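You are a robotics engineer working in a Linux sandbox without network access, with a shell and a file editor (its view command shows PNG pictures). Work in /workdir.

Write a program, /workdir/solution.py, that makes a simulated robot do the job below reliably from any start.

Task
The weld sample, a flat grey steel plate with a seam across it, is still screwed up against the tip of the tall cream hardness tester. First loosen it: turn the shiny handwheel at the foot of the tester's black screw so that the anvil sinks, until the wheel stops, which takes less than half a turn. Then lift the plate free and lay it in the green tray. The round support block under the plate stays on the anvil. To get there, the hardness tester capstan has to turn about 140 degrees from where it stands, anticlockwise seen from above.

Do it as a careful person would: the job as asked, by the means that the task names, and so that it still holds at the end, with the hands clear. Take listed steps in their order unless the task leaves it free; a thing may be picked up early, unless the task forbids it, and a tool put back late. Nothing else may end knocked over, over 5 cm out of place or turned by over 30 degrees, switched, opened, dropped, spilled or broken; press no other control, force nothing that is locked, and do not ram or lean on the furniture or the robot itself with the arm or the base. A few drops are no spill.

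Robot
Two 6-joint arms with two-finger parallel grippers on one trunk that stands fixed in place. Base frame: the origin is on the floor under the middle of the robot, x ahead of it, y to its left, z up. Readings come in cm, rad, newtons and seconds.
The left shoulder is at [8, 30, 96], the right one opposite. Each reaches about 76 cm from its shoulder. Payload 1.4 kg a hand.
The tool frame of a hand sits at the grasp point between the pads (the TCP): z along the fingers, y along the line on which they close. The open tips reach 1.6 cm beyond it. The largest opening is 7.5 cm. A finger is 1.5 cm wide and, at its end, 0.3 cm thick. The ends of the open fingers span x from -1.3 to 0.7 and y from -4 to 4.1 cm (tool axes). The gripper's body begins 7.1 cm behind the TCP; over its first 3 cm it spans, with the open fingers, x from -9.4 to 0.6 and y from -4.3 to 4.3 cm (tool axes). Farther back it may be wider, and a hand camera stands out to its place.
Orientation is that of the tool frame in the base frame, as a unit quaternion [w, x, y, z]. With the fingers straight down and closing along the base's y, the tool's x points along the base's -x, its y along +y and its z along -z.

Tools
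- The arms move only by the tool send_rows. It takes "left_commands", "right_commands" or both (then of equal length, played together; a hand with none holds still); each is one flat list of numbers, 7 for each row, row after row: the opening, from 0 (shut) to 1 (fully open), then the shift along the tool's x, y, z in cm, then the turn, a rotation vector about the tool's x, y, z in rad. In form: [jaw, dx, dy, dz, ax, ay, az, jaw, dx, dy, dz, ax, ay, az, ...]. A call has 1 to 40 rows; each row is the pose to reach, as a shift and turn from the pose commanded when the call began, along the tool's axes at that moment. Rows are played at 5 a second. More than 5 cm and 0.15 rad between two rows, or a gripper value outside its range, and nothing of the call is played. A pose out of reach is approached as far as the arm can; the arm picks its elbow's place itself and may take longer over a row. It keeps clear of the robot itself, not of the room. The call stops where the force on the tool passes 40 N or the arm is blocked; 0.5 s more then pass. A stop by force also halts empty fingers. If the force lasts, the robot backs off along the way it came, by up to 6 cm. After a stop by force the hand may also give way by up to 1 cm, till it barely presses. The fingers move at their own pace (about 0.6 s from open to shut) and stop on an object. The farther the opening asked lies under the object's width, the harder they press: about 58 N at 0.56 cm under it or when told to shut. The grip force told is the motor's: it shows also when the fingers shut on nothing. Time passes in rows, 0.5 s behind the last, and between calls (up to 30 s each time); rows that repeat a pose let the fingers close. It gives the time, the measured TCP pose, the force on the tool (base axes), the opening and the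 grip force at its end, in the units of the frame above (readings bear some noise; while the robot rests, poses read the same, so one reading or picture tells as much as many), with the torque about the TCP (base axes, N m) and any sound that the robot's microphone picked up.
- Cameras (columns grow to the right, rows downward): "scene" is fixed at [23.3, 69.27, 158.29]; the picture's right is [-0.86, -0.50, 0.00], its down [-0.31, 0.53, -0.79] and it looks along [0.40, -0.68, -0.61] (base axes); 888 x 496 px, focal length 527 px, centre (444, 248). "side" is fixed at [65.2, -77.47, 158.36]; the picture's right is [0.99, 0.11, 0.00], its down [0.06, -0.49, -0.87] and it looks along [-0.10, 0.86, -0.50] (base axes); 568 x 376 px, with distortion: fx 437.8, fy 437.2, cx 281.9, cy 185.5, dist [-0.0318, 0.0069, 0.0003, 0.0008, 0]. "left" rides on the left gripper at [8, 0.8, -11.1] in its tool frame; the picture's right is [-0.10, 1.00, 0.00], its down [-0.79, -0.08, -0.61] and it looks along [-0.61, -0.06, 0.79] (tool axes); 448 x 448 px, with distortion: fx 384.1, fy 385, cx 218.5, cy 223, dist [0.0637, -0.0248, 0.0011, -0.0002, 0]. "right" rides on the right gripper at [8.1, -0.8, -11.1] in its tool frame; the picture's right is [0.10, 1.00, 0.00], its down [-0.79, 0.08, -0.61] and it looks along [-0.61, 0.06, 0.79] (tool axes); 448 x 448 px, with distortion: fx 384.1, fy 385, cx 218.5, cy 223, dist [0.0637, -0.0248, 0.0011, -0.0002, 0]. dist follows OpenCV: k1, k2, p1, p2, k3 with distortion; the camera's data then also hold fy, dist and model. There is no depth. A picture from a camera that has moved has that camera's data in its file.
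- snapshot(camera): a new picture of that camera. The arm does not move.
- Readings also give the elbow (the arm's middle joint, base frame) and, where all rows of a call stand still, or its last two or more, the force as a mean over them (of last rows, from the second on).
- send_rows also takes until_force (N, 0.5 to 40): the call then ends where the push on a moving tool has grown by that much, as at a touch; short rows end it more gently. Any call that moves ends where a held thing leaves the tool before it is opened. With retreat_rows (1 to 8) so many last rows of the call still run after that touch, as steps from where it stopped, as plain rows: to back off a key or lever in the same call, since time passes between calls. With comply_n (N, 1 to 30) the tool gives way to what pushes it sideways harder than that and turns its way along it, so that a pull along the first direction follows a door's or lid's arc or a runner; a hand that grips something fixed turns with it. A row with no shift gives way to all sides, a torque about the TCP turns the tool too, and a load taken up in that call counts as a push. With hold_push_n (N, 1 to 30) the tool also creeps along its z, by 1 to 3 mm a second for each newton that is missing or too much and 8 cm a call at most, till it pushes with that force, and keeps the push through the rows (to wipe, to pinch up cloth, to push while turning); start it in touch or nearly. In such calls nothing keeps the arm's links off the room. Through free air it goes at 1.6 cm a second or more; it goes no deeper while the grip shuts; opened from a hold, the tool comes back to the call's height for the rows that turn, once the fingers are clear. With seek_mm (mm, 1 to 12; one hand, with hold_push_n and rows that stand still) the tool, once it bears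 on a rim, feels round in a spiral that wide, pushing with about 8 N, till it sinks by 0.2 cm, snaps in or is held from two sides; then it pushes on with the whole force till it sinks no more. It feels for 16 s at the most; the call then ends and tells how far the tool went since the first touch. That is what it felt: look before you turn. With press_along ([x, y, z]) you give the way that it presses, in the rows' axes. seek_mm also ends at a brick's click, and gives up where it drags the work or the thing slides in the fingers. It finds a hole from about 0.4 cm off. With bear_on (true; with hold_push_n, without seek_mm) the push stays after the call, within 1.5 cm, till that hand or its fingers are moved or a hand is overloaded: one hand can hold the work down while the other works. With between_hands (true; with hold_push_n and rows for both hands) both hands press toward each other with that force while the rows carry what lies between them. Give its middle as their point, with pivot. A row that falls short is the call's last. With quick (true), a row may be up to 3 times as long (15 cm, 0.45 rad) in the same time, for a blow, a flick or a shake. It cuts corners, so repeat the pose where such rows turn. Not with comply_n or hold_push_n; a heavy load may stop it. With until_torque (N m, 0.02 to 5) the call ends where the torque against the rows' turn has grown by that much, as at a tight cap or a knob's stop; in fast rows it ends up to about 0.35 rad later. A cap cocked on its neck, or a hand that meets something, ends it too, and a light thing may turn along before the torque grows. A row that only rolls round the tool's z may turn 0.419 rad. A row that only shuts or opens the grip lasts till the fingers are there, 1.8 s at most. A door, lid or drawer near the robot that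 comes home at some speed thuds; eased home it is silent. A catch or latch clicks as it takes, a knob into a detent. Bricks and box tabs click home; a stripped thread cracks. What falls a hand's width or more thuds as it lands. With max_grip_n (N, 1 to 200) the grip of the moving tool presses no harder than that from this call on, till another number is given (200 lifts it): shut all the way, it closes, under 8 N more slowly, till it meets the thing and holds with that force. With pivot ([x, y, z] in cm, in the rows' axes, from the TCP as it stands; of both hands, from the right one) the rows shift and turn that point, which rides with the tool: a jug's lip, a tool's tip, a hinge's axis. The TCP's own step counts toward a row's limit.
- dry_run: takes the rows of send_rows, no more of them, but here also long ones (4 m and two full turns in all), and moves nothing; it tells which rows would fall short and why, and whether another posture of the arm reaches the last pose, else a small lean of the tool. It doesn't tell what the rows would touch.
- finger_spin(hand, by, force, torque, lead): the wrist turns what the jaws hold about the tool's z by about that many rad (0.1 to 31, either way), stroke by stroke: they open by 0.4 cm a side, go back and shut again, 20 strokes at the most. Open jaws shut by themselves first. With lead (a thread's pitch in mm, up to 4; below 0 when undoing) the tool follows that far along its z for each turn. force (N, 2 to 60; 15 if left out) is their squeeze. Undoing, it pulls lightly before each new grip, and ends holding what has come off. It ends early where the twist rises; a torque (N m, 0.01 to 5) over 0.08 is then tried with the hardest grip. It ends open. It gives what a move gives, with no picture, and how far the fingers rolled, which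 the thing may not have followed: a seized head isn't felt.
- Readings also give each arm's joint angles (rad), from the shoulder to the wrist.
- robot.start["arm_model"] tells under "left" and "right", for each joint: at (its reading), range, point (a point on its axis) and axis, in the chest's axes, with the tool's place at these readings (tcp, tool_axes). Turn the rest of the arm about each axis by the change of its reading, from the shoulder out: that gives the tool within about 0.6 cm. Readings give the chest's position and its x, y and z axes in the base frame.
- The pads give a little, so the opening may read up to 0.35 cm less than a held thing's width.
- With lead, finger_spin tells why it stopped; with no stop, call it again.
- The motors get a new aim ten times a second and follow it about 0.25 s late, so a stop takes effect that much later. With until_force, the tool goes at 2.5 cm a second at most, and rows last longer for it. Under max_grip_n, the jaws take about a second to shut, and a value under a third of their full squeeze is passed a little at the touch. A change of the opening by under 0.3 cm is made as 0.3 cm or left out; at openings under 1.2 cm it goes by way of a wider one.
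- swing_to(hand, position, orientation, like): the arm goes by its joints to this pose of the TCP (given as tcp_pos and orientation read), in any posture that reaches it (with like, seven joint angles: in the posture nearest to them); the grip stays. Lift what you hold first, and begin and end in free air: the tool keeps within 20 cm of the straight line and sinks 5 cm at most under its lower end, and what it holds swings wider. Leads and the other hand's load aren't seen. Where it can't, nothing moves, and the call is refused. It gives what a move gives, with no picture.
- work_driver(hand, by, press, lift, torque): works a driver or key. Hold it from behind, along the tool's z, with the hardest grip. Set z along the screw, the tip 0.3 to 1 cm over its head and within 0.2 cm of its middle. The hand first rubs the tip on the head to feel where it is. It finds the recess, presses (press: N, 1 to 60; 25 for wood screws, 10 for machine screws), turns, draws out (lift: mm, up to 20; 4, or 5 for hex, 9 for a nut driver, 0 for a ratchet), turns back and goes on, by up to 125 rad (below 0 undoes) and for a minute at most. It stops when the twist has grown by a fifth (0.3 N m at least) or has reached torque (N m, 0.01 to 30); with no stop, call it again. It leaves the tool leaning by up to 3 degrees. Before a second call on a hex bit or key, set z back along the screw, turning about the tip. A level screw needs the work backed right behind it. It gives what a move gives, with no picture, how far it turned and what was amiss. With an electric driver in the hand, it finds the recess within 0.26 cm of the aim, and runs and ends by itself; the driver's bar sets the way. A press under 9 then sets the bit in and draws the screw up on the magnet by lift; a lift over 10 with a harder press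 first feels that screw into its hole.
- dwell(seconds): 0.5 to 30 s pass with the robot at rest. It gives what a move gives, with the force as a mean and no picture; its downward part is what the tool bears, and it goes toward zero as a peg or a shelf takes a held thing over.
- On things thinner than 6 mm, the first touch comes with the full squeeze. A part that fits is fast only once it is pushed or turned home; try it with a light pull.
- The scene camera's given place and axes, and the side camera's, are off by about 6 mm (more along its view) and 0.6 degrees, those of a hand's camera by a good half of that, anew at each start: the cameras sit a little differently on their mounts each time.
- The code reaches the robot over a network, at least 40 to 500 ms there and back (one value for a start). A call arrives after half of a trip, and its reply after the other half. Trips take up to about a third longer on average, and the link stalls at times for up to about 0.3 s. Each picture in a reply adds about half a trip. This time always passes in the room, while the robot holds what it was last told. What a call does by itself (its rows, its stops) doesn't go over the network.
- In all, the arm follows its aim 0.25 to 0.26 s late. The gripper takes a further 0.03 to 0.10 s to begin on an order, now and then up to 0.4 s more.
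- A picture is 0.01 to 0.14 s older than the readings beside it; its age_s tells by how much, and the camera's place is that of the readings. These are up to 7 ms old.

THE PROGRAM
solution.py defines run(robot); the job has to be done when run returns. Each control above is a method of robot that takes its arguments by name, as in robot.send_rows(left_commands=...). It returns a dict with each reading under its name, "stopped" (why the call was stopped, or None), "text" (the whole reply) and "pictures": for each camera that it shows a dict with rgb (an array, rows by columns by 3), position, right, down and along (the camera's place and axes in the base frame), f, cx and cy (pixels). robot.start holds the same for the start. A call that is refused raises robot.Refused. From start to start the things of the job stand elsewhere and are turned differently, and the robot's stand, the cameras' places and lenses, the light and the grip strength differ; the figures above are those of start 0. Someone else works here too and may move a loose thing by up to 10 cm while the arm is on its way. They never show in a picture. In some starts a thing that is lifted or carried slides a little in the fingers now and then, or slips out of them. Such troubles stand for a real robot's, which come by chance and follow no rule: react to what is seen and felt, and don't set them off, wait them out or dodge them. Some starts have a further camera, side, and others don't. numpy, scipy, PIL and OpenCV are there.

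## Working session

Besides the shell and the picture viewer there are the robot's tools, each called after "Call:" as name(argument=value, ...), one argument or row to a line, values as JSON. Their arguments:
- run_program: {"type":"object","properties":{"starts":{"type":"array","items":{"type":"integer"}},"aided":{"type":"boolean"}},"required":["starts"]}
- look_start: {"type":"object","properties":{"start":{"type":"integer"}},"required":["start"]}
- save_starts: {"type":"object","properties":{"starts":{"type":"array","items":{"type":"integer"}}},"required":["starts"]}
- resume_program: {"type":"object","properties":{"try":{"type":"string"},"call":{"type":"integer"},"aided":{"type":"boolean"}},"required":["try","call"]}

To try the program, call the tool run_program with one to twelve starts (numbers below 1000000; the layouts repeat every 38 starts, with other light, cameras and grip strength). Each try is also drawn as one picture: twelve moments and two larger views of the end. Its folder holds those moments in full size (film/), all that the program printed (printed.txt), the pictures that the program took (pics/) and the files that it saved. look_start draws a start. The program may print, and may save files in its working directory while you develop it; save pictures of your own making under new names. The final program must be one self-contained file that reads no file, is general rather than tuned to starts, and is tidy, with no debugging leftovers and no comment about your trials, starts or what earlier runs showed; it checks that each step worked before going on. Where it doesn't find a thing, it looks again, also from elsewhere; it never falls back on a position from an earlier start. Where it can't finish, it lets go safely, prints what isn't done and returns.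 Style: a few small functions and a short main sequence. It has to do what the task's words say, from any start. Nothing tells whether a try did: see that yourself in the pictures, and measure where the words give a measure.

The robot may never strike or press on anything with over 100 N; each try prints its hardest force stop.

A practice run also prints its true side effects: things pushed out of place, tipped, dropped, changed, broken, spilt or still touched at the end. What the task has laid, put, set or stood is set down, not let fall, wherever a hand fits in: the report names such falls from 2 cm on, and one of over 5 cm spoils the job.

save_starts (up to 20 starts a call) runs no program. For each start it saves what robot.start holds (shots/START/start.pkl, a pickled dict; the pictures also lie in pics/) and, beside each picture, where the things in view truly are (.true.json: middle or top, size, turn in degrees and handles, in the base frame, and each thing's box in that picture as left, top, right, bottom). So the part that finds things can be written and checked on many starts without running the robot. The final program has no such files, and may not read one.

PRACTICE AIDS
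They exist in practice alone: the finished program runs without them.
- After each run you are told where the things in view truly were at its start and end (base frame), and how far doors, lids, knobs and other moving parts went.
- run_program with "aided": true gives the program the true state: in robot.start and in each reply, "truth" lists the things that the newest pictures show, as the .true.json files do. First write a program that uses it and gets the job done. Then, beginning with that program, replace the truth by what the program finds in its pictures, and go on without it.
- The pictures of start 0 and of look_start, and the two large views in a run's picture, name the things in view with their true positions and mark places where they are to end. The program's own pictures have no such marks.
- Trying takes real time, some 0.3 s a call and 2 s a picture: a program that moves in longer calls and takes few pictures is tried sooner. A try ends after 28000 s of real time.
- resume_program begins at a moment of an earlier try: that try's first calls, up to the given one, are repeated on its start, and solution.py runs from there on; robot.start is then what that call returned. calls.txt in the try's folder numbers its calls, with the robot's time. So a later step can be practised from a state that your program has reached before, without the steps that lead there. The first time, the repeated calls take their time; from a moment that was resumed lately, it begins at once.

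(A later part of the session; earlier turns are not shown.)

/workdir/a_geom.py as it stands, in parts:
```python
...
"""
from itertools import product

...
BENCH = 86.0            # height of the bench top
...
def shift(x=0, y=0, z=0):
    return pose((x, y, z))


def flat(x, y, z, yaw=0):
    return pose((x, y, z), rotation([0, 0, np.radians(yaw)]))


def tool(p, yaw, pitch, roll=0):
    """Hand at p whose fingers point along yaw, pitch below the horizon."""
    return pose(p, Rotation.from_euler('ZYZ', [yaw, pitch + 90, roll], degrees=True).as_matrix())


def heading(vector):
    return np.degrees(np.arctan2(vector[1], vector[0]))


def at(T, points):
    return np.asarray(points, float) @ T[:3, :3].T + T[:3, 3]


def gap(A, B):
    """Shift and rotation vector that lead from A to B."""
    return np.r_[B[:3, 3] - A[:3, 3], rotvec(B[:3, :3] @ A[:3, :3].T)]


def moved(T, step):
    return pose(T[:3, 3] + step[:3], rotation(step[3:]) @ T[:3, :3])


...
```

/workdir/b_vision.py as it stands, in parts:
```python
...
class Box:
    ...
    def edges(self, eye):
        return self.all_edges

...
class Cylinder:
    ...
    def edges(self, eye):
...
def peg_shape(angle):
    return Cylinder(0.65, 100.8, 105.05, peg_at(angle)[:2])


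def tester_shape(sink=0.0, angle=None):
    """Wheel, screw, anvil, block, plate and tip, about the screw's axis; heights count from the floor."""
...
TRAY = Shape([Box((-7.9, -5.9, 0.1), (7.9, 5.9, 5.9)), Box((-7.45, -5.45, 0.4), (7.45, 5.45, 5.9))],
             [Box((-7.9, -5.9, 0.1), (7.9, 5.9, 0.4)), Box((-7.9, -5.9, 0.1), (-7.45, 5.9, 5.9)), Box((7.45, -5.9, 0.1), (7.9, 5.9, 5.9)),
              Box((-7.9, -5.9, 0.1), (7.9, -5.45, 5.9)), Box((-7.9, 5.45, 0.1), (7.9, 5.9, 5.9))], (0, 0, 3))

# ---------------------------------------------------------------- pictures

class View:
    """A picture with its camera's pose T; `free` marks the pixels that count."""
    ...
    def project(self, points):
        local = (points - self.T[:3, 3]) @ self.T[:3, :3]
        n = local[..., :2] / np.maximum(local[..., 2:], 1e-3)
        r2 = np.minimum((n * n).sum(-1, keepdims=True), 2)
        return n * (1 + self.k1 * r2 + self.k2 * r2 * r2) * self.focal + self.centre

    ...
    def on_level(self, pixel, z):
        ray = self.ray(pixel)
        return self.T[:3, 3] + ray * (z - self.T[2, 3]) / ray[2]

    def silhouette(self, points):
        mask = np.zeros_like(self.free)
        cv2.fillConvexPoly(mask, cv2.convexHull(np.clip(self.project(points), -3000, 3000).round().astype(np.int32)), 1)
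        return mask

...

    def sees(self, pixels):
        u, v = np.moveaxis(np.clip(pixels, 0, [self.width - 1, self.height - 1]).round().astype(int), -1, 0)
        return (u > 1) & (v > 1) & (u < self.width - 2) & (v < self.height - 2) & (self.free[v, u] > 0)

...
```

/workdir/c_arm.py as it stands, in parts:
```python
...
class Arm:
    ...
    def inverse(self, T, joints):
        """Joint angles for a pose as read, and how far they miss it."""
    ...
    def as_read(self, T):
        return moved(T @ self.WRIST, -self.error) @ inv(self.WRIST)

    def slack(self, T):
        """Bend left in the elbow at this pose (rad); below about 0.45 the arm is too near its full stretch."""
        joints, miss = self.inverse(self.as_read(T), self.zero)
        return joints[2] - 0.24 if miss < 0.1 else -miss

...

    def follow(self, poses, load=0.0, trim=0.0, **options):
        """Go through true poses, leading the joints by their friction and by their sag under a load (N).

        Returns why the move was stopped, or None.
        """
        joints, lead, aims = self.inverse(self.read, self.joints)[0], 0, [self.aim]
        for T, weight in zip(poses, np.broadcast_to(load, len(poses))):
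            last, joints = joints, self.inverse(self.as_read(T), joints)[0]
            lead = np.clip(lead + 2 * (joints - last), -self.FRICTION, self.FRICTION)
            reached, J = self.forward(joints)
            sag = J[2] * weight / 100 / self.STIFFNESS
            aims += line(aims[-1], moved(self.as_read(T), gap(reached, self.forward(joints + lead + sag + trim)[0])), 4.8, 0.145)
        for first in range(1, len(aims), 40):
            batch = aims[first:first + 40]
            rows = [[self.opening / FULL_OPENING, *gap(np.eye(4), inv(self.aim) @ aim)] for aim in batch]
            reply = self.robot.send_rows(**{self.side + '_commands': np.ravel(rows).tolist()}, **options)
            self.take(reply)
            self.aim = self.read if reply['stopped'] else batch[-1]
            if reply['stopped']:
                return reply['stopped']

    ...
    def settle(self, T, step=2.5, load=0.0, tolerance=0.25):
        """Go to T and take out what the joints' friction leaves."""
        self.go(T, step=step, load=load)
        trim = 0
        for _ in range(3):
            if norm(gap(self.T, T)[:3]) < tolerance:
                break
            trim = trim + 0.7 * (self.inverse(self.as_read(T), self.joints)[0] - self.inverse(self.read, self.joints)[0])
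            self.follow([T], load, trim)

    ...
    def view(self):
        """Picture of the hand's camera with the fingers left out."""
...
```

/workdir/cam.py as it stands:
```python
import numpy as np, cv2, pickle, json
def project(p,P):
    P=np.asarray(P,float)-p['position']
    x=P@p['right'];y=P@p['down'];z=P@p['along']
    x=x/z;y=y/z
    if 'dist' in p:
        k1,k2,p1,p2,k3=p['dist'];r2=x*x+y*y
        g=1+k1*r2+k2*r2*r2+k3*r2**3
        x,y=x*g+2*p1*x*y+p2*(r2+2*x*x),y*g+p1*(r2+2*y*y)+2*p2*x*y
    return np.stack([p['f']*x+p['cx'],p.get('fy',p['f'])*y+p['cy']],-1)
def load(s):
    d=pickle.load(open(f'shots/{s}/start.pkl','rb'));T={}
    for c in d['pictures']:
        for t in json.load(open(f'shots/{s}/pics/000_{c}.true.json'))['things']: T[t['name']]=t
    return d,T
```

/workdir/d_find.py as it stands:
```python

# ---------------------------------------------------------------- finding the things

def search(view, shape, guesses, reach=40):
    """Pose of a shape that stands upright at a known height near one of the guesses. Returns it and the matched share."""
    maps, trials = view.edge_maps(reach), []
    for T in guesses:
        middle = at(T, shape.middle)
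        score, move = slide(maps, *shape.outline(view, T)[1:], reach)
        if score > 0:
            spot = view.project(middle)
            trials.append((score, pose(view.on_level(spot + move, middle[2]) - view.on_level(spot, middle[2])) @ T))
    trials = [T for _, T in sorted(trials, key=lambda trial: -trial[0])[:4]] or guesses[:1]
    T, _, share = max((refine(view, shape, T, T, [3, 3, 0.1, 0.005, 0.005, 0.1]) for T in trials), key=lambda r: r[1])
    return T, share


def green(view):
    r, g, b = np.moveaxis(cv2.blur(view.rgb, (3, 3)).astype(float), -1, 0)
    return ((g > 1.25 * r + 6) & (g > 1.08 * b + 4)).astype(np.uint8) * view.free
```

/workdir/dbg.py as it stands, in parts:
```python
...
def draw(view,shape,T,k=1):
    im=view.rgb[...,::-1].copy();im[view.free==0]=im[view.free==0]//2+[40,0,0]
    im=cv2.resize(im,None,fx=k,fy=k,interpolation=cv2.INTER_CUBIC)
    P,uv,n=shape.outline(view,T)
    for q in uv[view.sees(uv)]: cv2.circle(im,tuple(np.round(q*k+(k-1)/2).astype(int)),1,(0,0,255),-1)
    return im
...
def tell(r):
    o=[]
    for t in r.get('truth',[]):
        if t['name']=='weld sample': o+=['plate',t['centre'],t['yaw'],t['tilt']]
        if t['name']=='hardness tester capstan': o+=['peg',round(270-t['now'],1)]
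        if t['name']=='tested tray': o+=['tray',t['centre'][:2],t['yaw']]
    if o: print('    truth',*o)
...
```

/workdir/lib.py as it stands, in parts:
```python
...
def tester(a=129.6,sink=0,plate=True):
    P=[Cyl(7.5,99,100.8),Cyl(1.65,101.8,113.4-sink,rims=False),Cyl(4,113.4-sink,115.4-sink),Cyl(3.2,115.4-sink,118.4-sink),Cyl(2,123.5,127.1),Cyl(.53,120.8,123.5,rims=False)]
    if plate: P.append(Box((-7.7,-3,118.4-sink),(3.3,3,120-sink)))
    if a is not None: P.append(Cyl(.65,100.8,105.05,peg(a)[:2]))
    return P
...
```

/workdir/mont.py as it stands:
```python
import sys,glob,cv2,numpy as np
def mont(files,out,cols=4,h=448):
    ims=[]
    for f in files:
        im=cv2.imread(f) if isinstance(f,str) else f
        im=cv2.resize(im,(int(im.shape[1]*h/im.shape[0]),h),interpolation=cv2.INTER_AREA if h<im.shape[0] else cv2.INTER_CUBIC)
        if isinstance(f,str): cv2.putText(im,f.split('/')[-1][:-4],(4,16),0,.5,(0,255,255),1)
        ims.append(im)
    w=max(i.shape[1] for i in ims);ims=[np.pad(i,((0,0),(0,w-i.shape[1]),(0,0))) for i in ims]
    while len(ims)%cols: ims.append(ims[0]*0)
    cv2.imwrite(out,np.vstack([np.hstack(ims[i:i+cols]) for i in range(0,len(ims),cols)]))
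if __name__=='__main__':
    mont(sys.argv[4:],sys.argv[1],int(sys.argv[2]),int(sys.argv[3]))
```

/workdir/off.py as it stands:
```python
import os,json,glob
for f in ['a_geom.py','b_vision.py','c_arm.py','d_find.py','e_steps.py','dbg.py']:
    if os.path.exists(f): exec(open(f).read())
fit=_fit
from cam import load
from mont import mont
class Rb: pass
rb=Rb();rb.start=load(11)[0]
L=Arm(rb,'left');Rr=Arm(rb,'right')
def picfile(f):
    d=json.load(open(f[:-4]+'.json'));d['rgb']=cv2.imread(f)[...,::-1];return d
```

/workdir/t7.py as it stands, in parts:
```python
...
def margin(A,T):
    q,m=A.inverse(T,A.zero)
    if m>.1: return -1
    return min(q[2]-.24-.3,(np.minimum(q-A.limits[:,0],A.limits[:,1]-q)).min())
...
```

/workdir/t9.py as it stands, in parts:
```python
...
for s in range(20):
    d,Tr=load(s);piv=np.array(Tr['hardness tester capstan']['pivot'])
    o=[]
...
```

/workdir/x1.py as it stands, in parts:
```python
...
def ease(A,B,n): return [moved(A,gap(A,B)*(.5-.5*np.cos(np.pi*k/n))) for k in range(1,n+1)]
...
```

View /workdir/v/a.png

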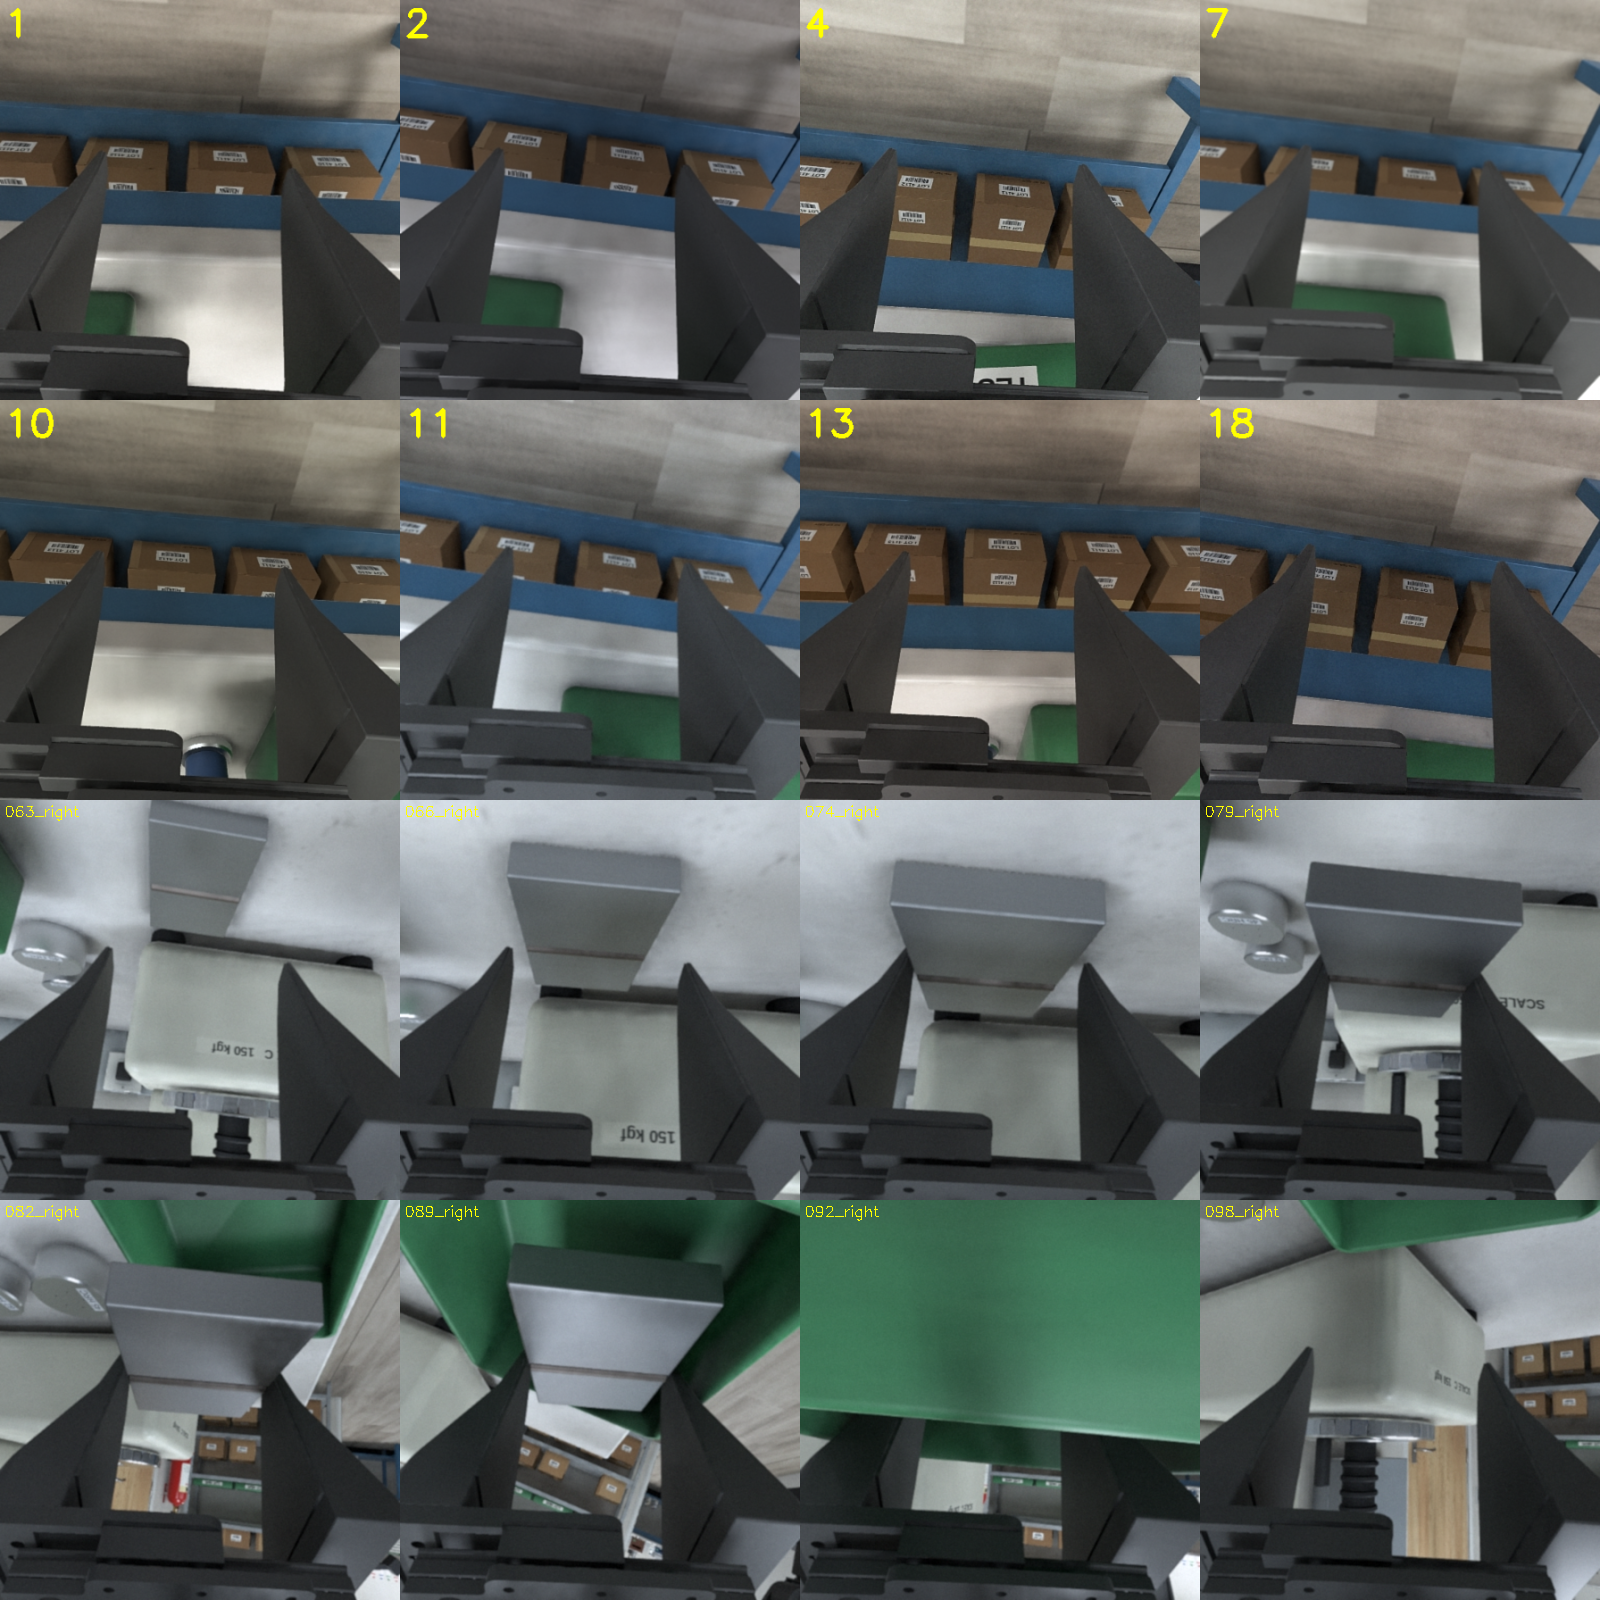

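```bash
cd /workdir && cat > t10.py <<'E'
exec(open('off.py').read())
ims=[];TT={}
for s in range(20):
    d,Tr=load(s);piv=np.array(Tr['hardness tester capstan']['pivot'])
    for c in ('scene','side'):
        v=View(d['pictures'][c])
        T,sh=search(v,tester_shape(),[flat(x,y,0) for x in (66,76,86) for y in range(-30,41,10)]);TT[s,c]=T
        D=np.arange(16,40,.25);Y=np.arange(20,-60,-.25)
        P=np.stack(np.broadcast_arrays(T[0,3]-D[:,None],T[1,3]+Y[None],BENCH),-1)
        px=v.project(P).astype(np.float32)
        I=cv2.remap(v.rgb[...,::-1].copy(),px,None,cv2.INTER_LINEAR)
        r=int((28.2-16)*4);I[r,::8]=(0,0,255);cv2.putText(I,f'{s}{c}',(2,12),0,.45,(0,255,255),1);ims.append(np.pad(I,((0,3),(0,3),(0,0))))
pickle.dump(TT,open('v/TT.pkl','wb'))
mont(ims,'v/a.png',4,99)
E
python3 t10.py 2>&1 | tail -3
```

```text
(no output)
```

View /workdir/v/a.png

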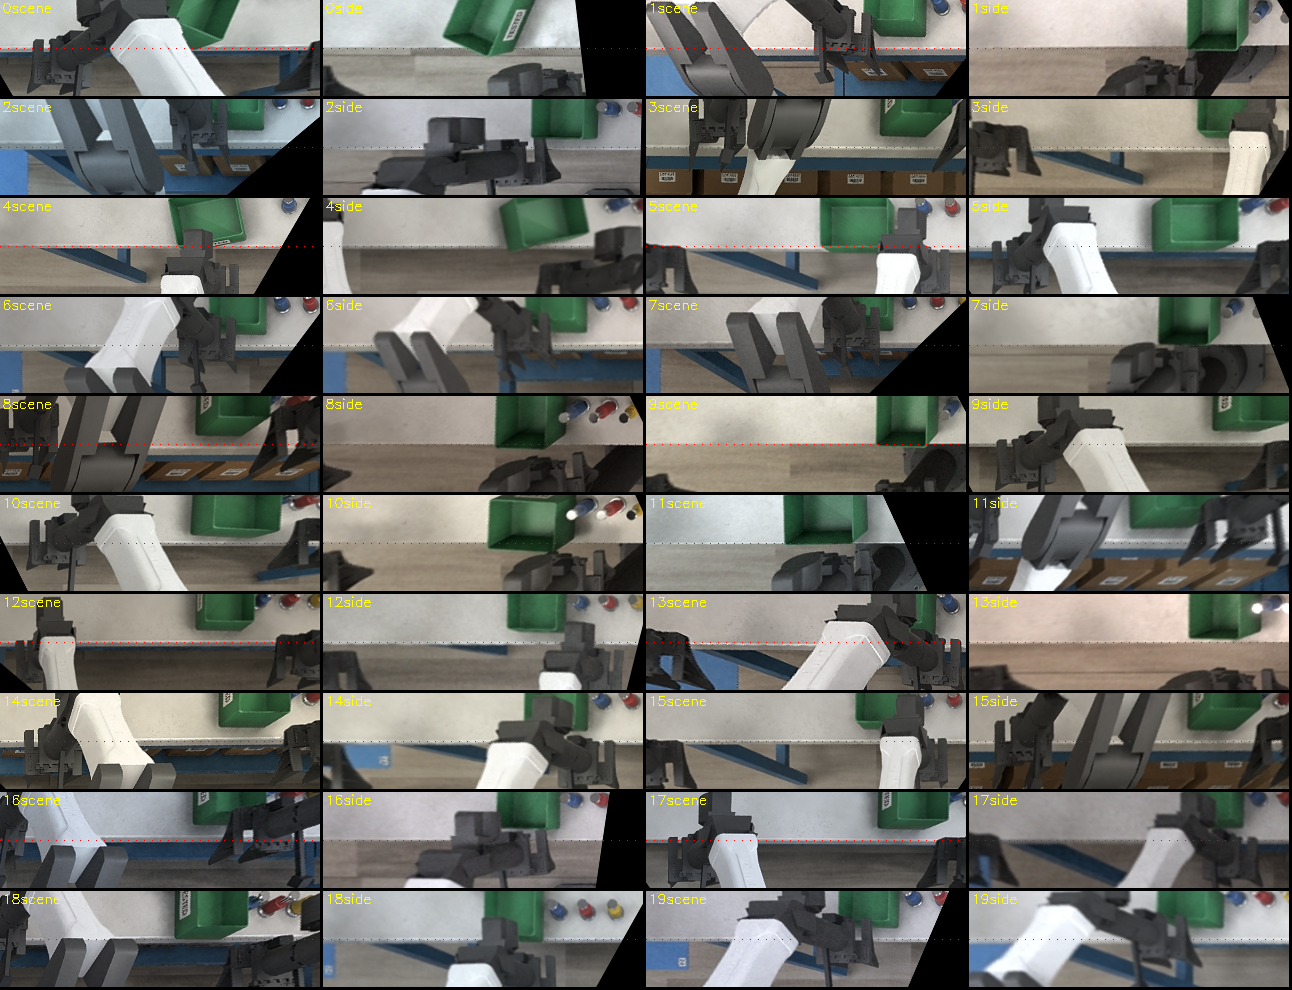

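```bash
cd /workdir && cat > t10.py <<'E'
exec(open('off.py').read())
TT=pickle.load(open('v/TT.pkl','rb'))
def bench_edge(view, tester):
    depth, side = np.meshgrid(np.arange(14, 45, 0.2), np.arange(-60, 20.0), indexing='ij')
    light = np.log(view.rgb.astype(np.float32).mean(-1) + 10)
    trials = []
    for yaw in np.arange(-15, 15.1):
        frame = flat(*tester[:2, 3], BENCH, yaw)
        points = at(frame, np.dstack([-depth, side, 0 * side]))
        points[..., 2] -= TH * (at(inv(frame), view.T[:3, 3])[0] < -depth)
        pixels = view.project(points).astype(np.float32)
        strip = cv2.remap(light, pixels, None, cv2.INTER_LINEAR, borderMode=cv2.BORDER_REPLICATE)
        bright = strip[:-4] > np.median(strip[:40]) - 0.3
        drop = (np.tanh((strip[:-4] - strip[4:]) / 0.4) * bright * view.sees(pixels[2:-2])).mean(1)
        trials.append((drop.max(), yaw, depth[drop.argmax() + 2, 0]))
    return max(trials)
for TH in (2.5,):
  for s in range(20):
    d,Tr=load(s);piv=np.array(Tr['hardness tester capstan']['pivot']);o=[]
    for c in ('scene','side'):
        v=View(d['pictures'][c]);sc,yaw,dep=bench_edge(v,TT[s,c])
        o+=['%4.0f'%v.T[0,3],'%.2f %4.0f %.1f |'%(sc,yaw,dep)]
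    print(s,*o)
E
python3 t10.py 2>&1 | tail -23
```

```text
0   23 0.33    1 28.4 |   65 0.40    0 27.8 |
1  -16 0.53    0 28.0 |   92 0.59    1 27.8 |
2   -6 0.45    0 27.0 |   49 0.39    0 28.6 |
3  -33 0.63    0 28.2 |   23 0.53    0 28.2 |
4   22 0.60    0 27.6 |   20 0.56    0 27.8 |
5   25 0.46    0 28.2 |   18 0.37    0 28.4 |
6   11 0.47    0 28.2 |  -24 0.49    0 27.8 |
7    1 0.31    0 27.4 |   82 0.51    0 27.8 |
8   -2 0.50    0 28.8 |  100 0.58    0 28.0 |
9   95 0.55    0 27.8 |   24 0.44    0 27.2 |
10   24 0.47    0 28.0 |   96 0.35    0 27.8 |
11   83 0.41    0 28.2 |  -22 0.48    0 27.4 |
12    3 0.53    0 27.2 |   39 0.74    0 28.2 |
13   17 0.38   -1 27.4 |   82 0.71    0 28.2 |
14    7 0.45    1 26.8 |   32 0.53    0 28.0 |
15   23 0.58    0 27.8 |  -24 0.54    0 28.4 |
16    8 0.42    1 27.8 |   48 0.43    0 28.0 |
17   20 0.50    0 27.2 |   -3 0.44    0 27.0 |
18    5 0.54    1 26.8 |   20 0.55    0 27.8 |
19   25 0.33    0 27.8 |    0 0.47    0 28.2 |
```

```bash
cd /workdir && cat >> d_find.py <<'E'

def bench_edge(view, tester):
    """The bench's front edge is the straight line before the tester where light turns to dark: its strength, yaw and distance."""
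    depth, side = np.meshgrid(np.arange(14, 45, 0.2), np.arange(-60, 20.0), indexing='ij')
    light, trials = np.log(view.rgb.astype(np.float32).mean(-1) + 10), []
    for yaw in np.arange(-15, 15.1):
        frame = flat(*tester[:2, 3], BENCH, yaw)
        front_face_seen = at(inv(frame), view.T[:3, 3])[0] < -depth
        pixels = view.project(at(frame, np.dstack([-depth, side, -2.5 * front_face_seen]))).astype(np.float32)
        strip = cv2.remap(light, pixels, None, cv2.INTER_LINEAR, borderMode=cv2.BORDER_REPLICATE)
        on_top = (strip[:-4] > np.median(strip[:40]) - 0.3) & view.sees(pixels[2:-2])
        drop = (np.tanh((strip[:-4] - strip[4:]) / 0.4) * on_top).mean(1)
        trials.append((drop.max(), yaw, depth[drop.argmax() + 2, 0]))
    return max(trials)


def spot_tray(view):
    """The tray is the largest green patch over the bench within the arms' reach. Returns its pose and the matched share."""
    patch = green(view) * view.silhouette(Box((40, -75, BENCH), (85, 50, BENCH + 6)).corners)
    count, labels, stats, centres = cv2.connectedComponentsWithStats(cv2.dilate(patch, np.ones((9, 9), np.uint8)))
    if count < 2:
        return None, 0
    largest = 1 + stats[1:, cv2.CC_STAT_AREA].argmax()
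    x, y, _ = view.on_level(centres[largest], BENCH + 3)
    view = view.only(labels == largest)
    T, _ = search(view, TRAY, [flat(x, y, BENCH, yaw) for yaw in range(-90, 90, 10)])
    inside, patch = view.silhouette(at(T, TRAY.parts[0].corners)), patch * view.free
    return T, (inside * patch).sum() / (inside.sum() + 5 * (patch > inside).sum() + 1)
E
python3 - <<'E'
s=open('/workdir/b_vision.py').read()
s=s.replace('''    def sees(self''','''    def only(self, mask):
        view = copy(self)
        view.free = self.free * mask
        return view

    def sees(self''')
open('/workdir/b_vision.py','w').write(s)
s=open('/workdir/a_geom.py').read()
s=s.replace("from itertools","from copy import copy\nfrom itertools")
open('/workdir/a_geom.py','w').write(s)
E
cat > t9.py <<'E'
exec(open('off.py').read())
import time
TT=pickle.load(open('v/TT.pkl','rb'))
ims=[]
for s in range(20):
    d,Tr=load(s);piv=np.array(Tr['hardness tester capstan']['pivot']);t_=Tr['tested tray']
    o=[]
    for c in ('scene','side'):
        v=View(d['pictures'][c]);t=time.time()
        T,sh=spot_tray(v)
        if T is None: o+=['none'];continue
        o+=[c,T[:2,3]-t_['centre'][:2]-(TT[s,c][:2,3]-piv[:2]),'%5.1f'%((heading(T[:3,0])-t_['yaw']+90)%180-90),'%.2f'%sh,'%.1fs'%(time.time()-t)]
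        u=v.project(np.array(t_['centre'])).astype(int);im=np.pad(draw(v,TRAY,T,2),((120,120),(120,120),(0,0)));im=im[2*u[1]:2*u[1]+240,2*u[0]:2*u[0]+240].copy()
        cv2.putText(im,f'{s}{c}',(2,16),0,.6,(0,255,255),2);ims.append(im)
    print(s,*o)
mont(ims,'v/a.png',8,180)
E
python3 t9.py
```

```text
0 scene [ 0.7 -0.3]  -0.2 0.77 0.5s side [0.1 0.9]  -0.8 0.82 0.3s
1 scene [-0.  0.]   0.4 0.89 0.5s side [0.5 0.2]  -0.6 0.83 0.3s
2 scene [1.4 1.5]   0.9 0.83 0.4s side [-0.4 -1.1]  -1.6 0.93 0.2s
3 scene [-0.   0.3]  -1.3 0.83 0.4s side [-0.4 -0.5]  -0.4 0.72 0.3s
4 scene [0.1 0.2]  -0.3 0.78 0.4s side [0.1 0.4]   0.4 0.87 0.3s
5 scene [-0.7 -0.3]  -0.2 0.86 0.4s side [-0.3  0.3]   2.1 0.94 0.3s
6 scene [-0.1 -0.3]  -0.3 0.86 0.4s side [0.5 0.3]  -1.3 0.81 0.2s
7 scene [0.9 0.8]   1.1 0.60 0.4s side [ 0.3 -0.2]  -1.7 0.87 0.3s
8 scene [-0.7 -0. ]  -0.5 0.78 0.4s side [-0.2 -0.3]  -2.1 0.82 0.3s
9 scene [-0.  -0.3]  -1.6 0.83 0.5s side [0.5 0.4]   0.2 0.74 0.3s
10 scene [0.  0.4]   1.5 0.89 0.4s side [0.2 0.7]   0.5 0.68 0.3s
11 scene [-0. -0.]   0.1 0.86 0.4s side [ 0.7 -0.3]   0.2 0.82 0.3s
12 scene [0.  0.2]   0.5 0.83 0.5s side [-0.3 -0.1]  -1.0 0.90 0.3s
13 scene [-0.9 -0.9]   1.3 0.49 0.5s side [ 0.1 -1.5]  -1.2 0.77 0.3s
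14 scene [ 0.6 -0.1]   0.6 0.83 0.5s side [-0.2 -0.3]  -0.2 0.61 0.2s
15 scene [0.4 0. ]   1.6 0.77 0.5s side [-0.  -0.4]  -1.7 0.80 0.3s
16 scene [1.  0.1]   0.2 0.70 0.4s side [0.1 0.7]  -1.3 0.89 0.3s
17 scene [-0.  -0.3]  -0.0 0.85 0.5s side [0.4 0.5]  -1.2 0.65 0.3s
18 scene [ 0.6 -0.1]   0.6 0.80 0.5s side [-0.1 -0.1]   0.4 0.76 0.3s
19 scene [0.1 0.6]  -0.7 0.87 0.5s side [0.1 0. ]  -0.6 0.85 0.3s
```

View /workdir/v/a.png

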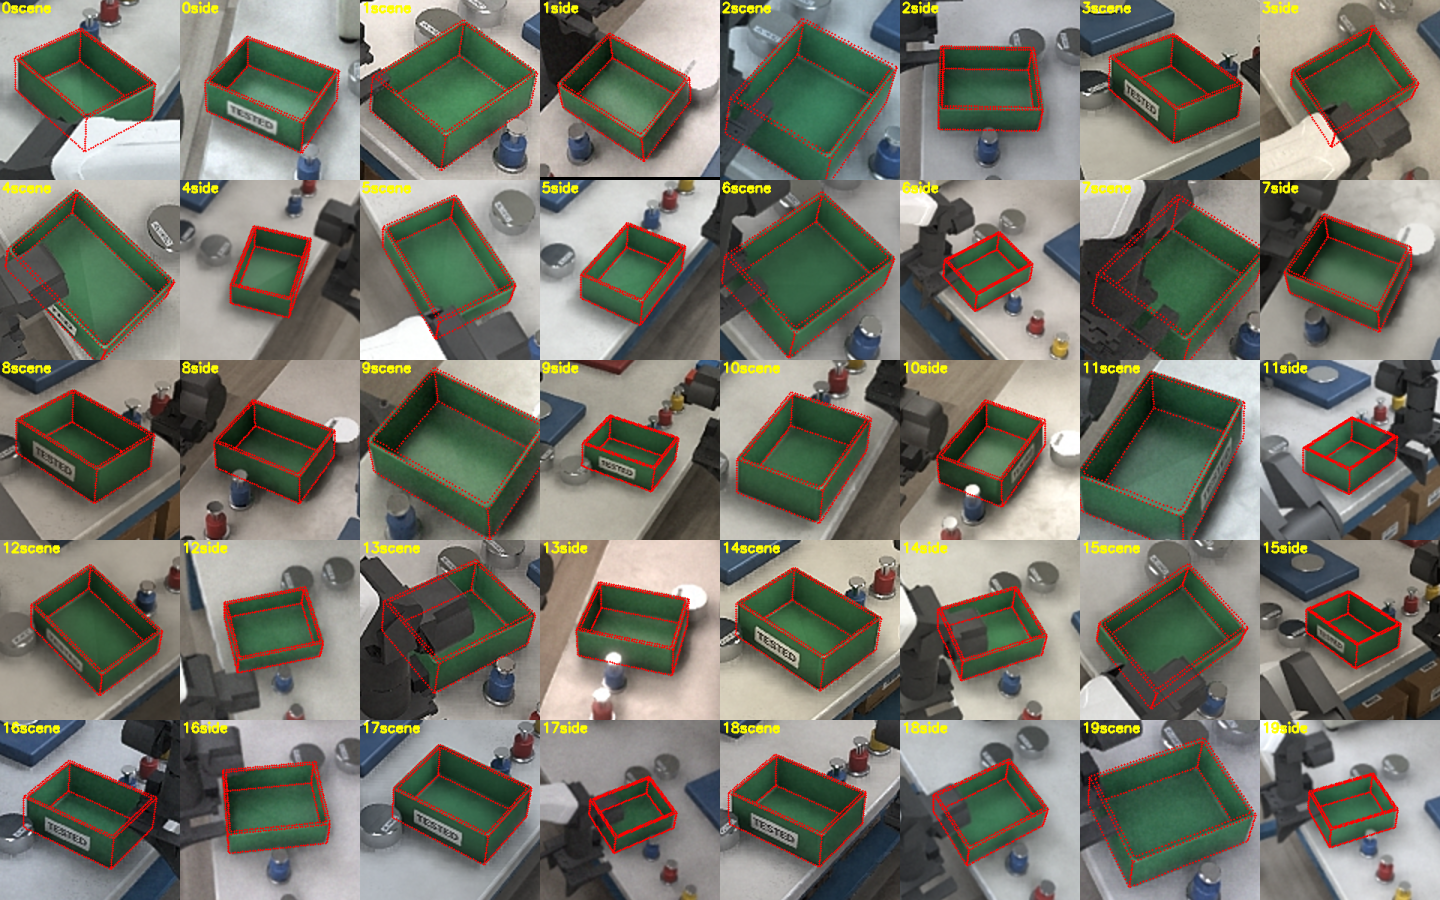

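```bash
cd /workdir && python3 mont.py v/a.png 4 380 runs/011_start11/pics/0{02,05,13,29}_left.png; ls runs/009_start11/ runs/010_start11
```

```text
runs/009_start11/:
calls.txt
film
film.png
fit01.png
fit02.png
fit03.png
fit07.png
log.pkl
pics
printed.txt
solution.py

runs/010_start11:
calls.txt
film
film.png
pics
printed.txt
solution.py
```

View /workdir/v/a.png

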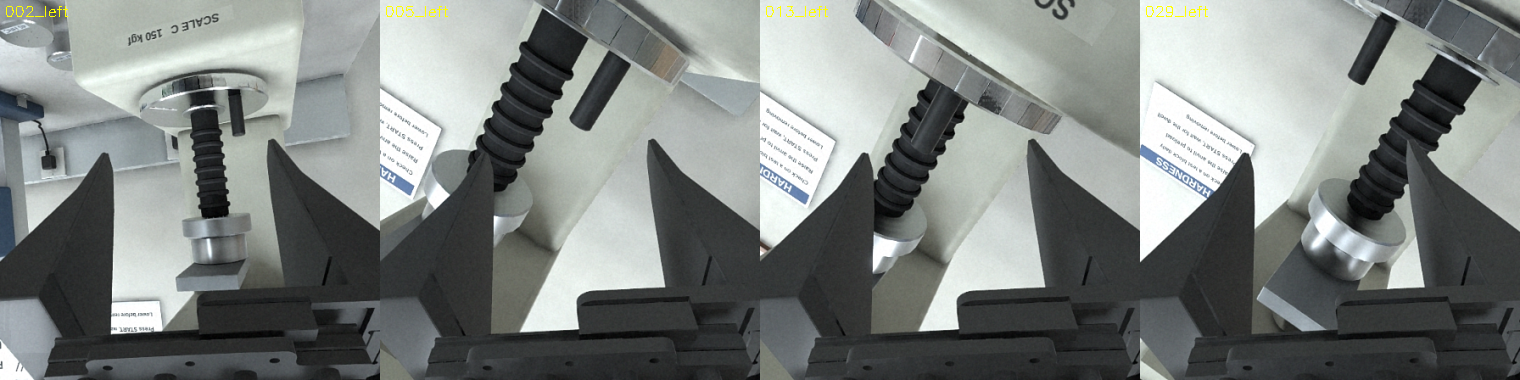

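```bash
cd /workdir && python3 - <<'E'
exec(open('off.py').read())
d='runs/011_start11/pics/'
ims=[cv2.imread(d+f) for f in ('023_left.png','026_left.png')]
for f in ('022_scene.png','025_scene.png'):
    ims.append(cv2.imread(d+f)[130:330,470:670])
mont(ims,'v/a.png',4,440)
E
```

```text
(no output)
```

View /workdir/v/a.png

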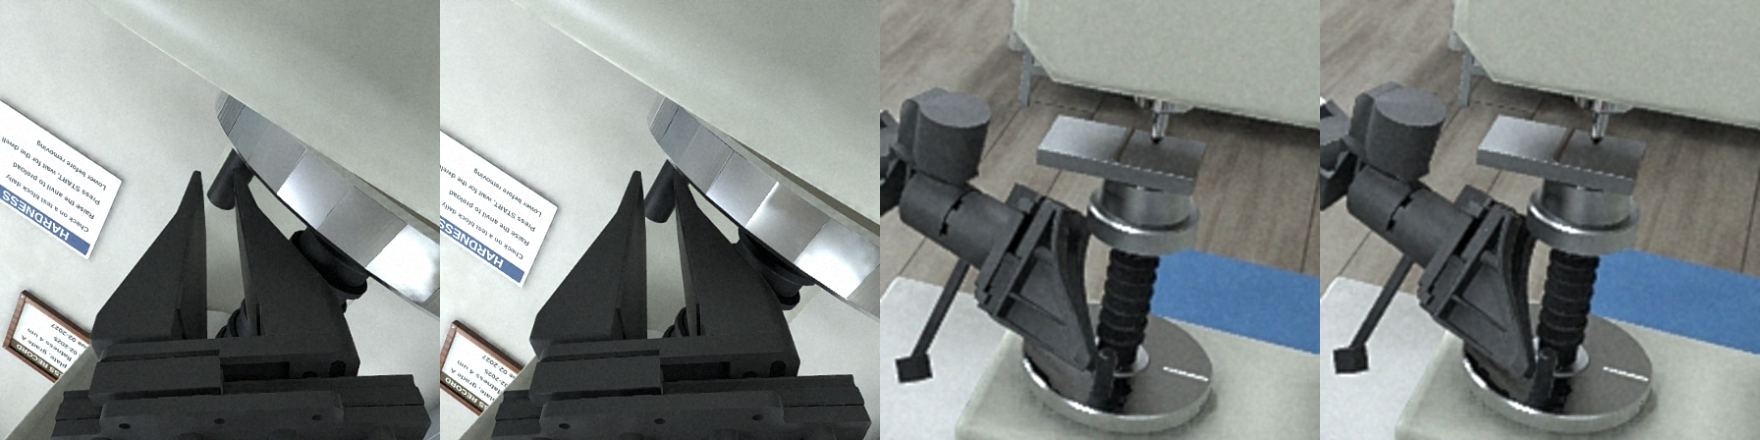

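```bash
cd /workdir && python3 - <<'E'
s=open('c_arm.py').read()
old=s[s.index("    def slack(self"):s.index("    def follow(self")]
new='''    def margin(self, T):
        """How far the joints stay from their limits and the elbow from its full stretch (rad); below 0 is out of reach."""
        joints, miss = self.inverse(self.as_read(T), self.zero)
        return min(joints[2] - 0.6, *(joints - self.limits[:, 0]), *(self.limits[:, 1] - joints)) - miss

    def eased(self, T):
        """T with the fingers leaned away from the shoulder as far as it takes to reach it with ease."""
        axis = np.cross(T[:3, 3] - at(self.chest, self.points[0]), [0, 0, 1])
        leans = [moved(T, np.r_[0, 0, 0, axis / norm(axis) * lean]) for lean in np.arange(0, 0.6, 0.05)]
        return next((T for T in leans if self.margin(T) > 0.08), None) if False else self.first_easy(leans)

    def first_easy(self, poses):
        return max(poses, key=lambda T: min(self.margin(T), 0.08))

'''
new='''    def margin(self, T):
        """How far the joints stay from their limits and the elbow from its full stretch (rad); below 0 is out of reach."""
        joints, miss = self.inverse(self.as_read(T), self.zero)
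        return min(joints[2] - 0.65, *(joints - self.limits[:, 0]), *(self.limits[:, 1] - joints)) - miss

    def first_easy(self, poses):
        return max(poses, key=lambda T: min(self.margin(T), 0.08))

    def eased(self, T):
        """T with the fingers leaned away from the shoulder as far as it takes to reach it with ease."""
        axis = np.cross(T[:3, 3] - at(self.chest, self.points[0]), [0, 0, 1])
        return self.first_easy([moved(T, np.r_[0, 0, 0, axis / norm(axis) * lean]) for lean in np.arange(0, 0.6, 0.05)])

'''
s=s.replace(old,new).replace("trim = trim + 0.7 *","trim = trim + 0.4 *")
open('c_arm.py','w').write(s)
E
cat >> d_find.py <<'E'


def peg_angle(view, tester):
    """Angle at which the black peg stands out most from its surroundings, and by how much."""
    light, trials = np.log(view.rgb.astype(np.float32).mean(-1) + 10), []
    screw = view.silhouette(at(tester, Cylinder(1.9, 101, 112).edges(np.array([99, 0, 0]))[:, :3]))
    for angle in range(90, 300, 2):
        body = view.silhouette(at(tester, peg_shape(angle).edges(np.array([99, 0, 0]))[:, :3]))
        inside, around = ((part > screw) & (view.free > 0) for part in (body, cv2.dilate(body, np.ones((7, 7), np.uint8)) - body))
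        if inside.any() and around.any():
            trials.append(((light[around].mean() - light[inside].mean()) * inside.sum() / body.sum(), angle))
    return max(trials, default=(0, None))[::-1]
E
cat > t11.py <<'E'
exec(open('off.py').read())
def grasp(plate,pitch): return plate@tool((0,0,.9),0,pitch)@shift(.3,0,-1.5)
def lean(a,T): return np.degrees(norm(gap(T,a.eased(T))[3:]))
seen=set()
for s in range(20):
    d,Tr=load(s);piv=np.array(Tr['hardness tester capstan']['pivot']);t=Tr['tested tray']
    key=(tuple(piv),tuple(np.round(t['centre'])),t['yaw'])
    if key in seen: continue
    seen.add(key);tray=flat(*t['centre'][:2],BENCH+.4,t['yaw'])
    print(s,piv[:2],t['centre'][:2],t['yaw'])
    for a in (Rr,L):
        o=[]
        for th in (70,60,55,50,45):
            m,f=max((a.margin(grasp(tray@flat(0,0,2,f),th)),f) for f in (0,180))
            o.append('%d: %5.2f l%2.0f'%(th,max(m,-9),lean(a,grasp(tray@flat(0,0,9,f),th))) if m>-1 else '%d:   --     '%th)
        if any('l' in x for x in o): print('   ',a.side[0],*o)
for px in (74.2,79.2):
  for a in (Rr,L):
    for th in (70,60,55,50,45):
        print(px,a.side[0],th,np.array([max(-.99,a.margin(grasp(flat(px-23.5,y,BENCH+2),th))) for y in range(-12,25,4)])*100//1)
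E
python3 t11.py
```

```text
0 [79.2 20. ] [59.8, -6.0] -23.0
    r 70:   --      60:   --      55: -0.85 l14 50: -0.08 l 9 45:  0.17 l 6
    l 70:   --      60:   --      55:   --      50: -0.70 l11 45:  0.10 l 6
1 [74.2  5. ] [56.9, -39.2] 179.0
    r 70:  0.26 l 6 60:  0.67 l 0 55:  0.83 l 0 50:  0.97 l 0 45:  1.09 l 0
2 [74.2  5. ] [56.9, -36.8] 179.0
    r 70:  0.31 l 6 60:  0.70 l 0 55:  0.86 l 0 50:  0.99 l 0 45:  1.11 l 0
3 [74.2 25. ] [56.9, -19.6] 179.0
    r 70:  0.23 l 6 60:  0.65 l 0 55:  0.81 l 0 50:  0.94 l 0 45:  1.07 l 0
4 [74.2  5. ] [51.9, -28.0] -78.0
    r 70:  0.25 l 6 60:  0.27 l 6 55:  0.26 l 6 50:  0.26 l 6 45:  0.24 l 6
5 [79.2 20. ] [56.1, -13.7] 90.0
    r 70:   --      60:   --      55: -0.17 l11 50: -0.04 l11 45:  0.04 l 9
6 [74.2  5. ] [56.9, -35.3] 179.0
    r 70:  0.33 l 6 60:  0.72 l 0 55:  0.87 l 0 50:  1.01 l 0 45:  1.12 l 0
7 [74.2  5. ] [56.9, -31.8] 179.0
    r 70:  0.36 l 3 60:  0.73 l 0 55:  0.89 l 0 50:  1.02 l 0 45:  1.14 l 0
8 [74.2 15. ] [56.9, -19.6] 179.0
    r 70:  0.23 l 6 60:  0.65 l 0 55:  0.81 l 0 50:  0.94 l 0 45:  1.07 l 0
9 [79.2 20. ] [61.9, -26.9] 179.0
    r 70:   --      60:  0.33 l 3 55:  0.54 l 0 50:  0.71 l 0 45:  0.86 l 0
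10 [74.2 20. ] [53.6, -15.9] 87.0
    r 70:  0.10 l 9 60:  0.26 l 6 55:  0.33 l 6 50:  0.38 l 3 45:  0.42 l 3
11 [74.2  5. ] [55.1, -22.4] 91.0
    r 70: -0.08 l11 60: -0.02 l11 55: -0.00 l11 50:  0.00 l11 45: -0.01 l11
12 [79.2 20. ] [61.9, -14.8] 179.0
    r 70:   --      60:  0.05 l 9 55:  0.33 l 3 50:  0.52 l 0 45:  0.69 l 0
13 [79.2 25. ] [61.9, -20.6] 179.0
    r 70:   --      60:  0.23 l 6 55:  0.47 l 0 50:  0.65 l 0 45:  0.80 l 0
14 [79.2 20. ] [61.9, -20.2] 179.0
    r 70:   --      60:  0.22 l 6 55:  0.46 l 0 50:  0.64 l 0 45:  0.79 l 0
16 [74.2  5. ] [56.9, -29.0] 179.0
    r 70:  0.36 l 3 60:  0.74 l 0 55:  0.89 l 0 50:  1.02 l 0 45:  1.14 l 0
17 [79.2 20. ] [61.9, -23.4] 179.0
    r 70:   --      60:  0.29 l 6 55:  0.51 l 0 50:  0.69 l 0 45:  0.83 l 0
18 [74.2  5. ] [53.5, -24.2] 179.0
    r 70:  0.61 l 0 60:  0.92 l 0 55:  1.05 l 0 50:  1.17 l 0 45:  1.09 l 0
19 [74.2  5. ] [56.9, -32.9] 179.0
    r 70:  0.35 l 3 60:  0.73 l 0 55:  0.88 l 0 50:  1.02 l 0 45:  1.14 l 0
74.2 r 70 [ 56.  42.  21. -17. -99. -99. -99. -99. -99. -99.]
74.2 r 60 [ 86.  74.  59.  38.   8. -99. -99. -99. -99. -99.]
74.2 r 55 [ 99.  87.  73.  55.  31. -12. -99. -99. -99. -99.]
74.2 r 50 [110. 100.  86.  69.  47.  17. -82. -99. -99. -99.]
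74.2 r 45 [117. 112.  98.  82.  62.  37.  -5. -99. -99. -99.]
74.2 l 70 [-99. -99. -99. -17.  21.  42.  56.  66.  70.  72.]
74.2 l 60 [-99. -99.   8.  38.  59.  74.  86.  96.  99. 102.]
74.2 l 55 [-99. -12.  31.  55.  73.  87.  99. 108. 114. 116.]
74.2 l 50 [-83.  17.  47.  69.  86. 100. 110. 118. 112. 108.]
74.2 l 45 [ -5.  37.  62.  82.  98. 112. 117. 108. 102.  97.]
79.2 r 70 [ 12. -19. -99. -99. -99. -99. -99. -99. -99. -99.]
79.2 r 60 [ 55.  42.  21. -17. -99. -99. -99. -99. -99. -99.]
79.2 r 55 [ 71.  59.  43.  17. -48. -99. -99. -99. -99. -99.]
79.2 r 50 [ 86.  74.  60.  39.  10. -99. -99. -99. -99. -99.]
79.2 r 45 [100.  89.  74.  56.  33.  -6. -99. -99. -99. -99.]
79.2 l 70 [-99. -99. -99. -99. -99. -20.  12.  27.  38.  44.]
79.2 l 60 [-99. -99. -99. -17.  21.  42.  55.  67.  74.  79.]
79.2 l 55 [-99. -99. -48.  17.  42.  58.  71.  82.  89.  94.]
79.2 l 50 [-99. -99.  10.  39.  60.  74.  86.  96. 102. 107.]
79.2 l 45 [-99.  -6.  33.  56.  74.  88. 100. 107. 113. 118.]
```

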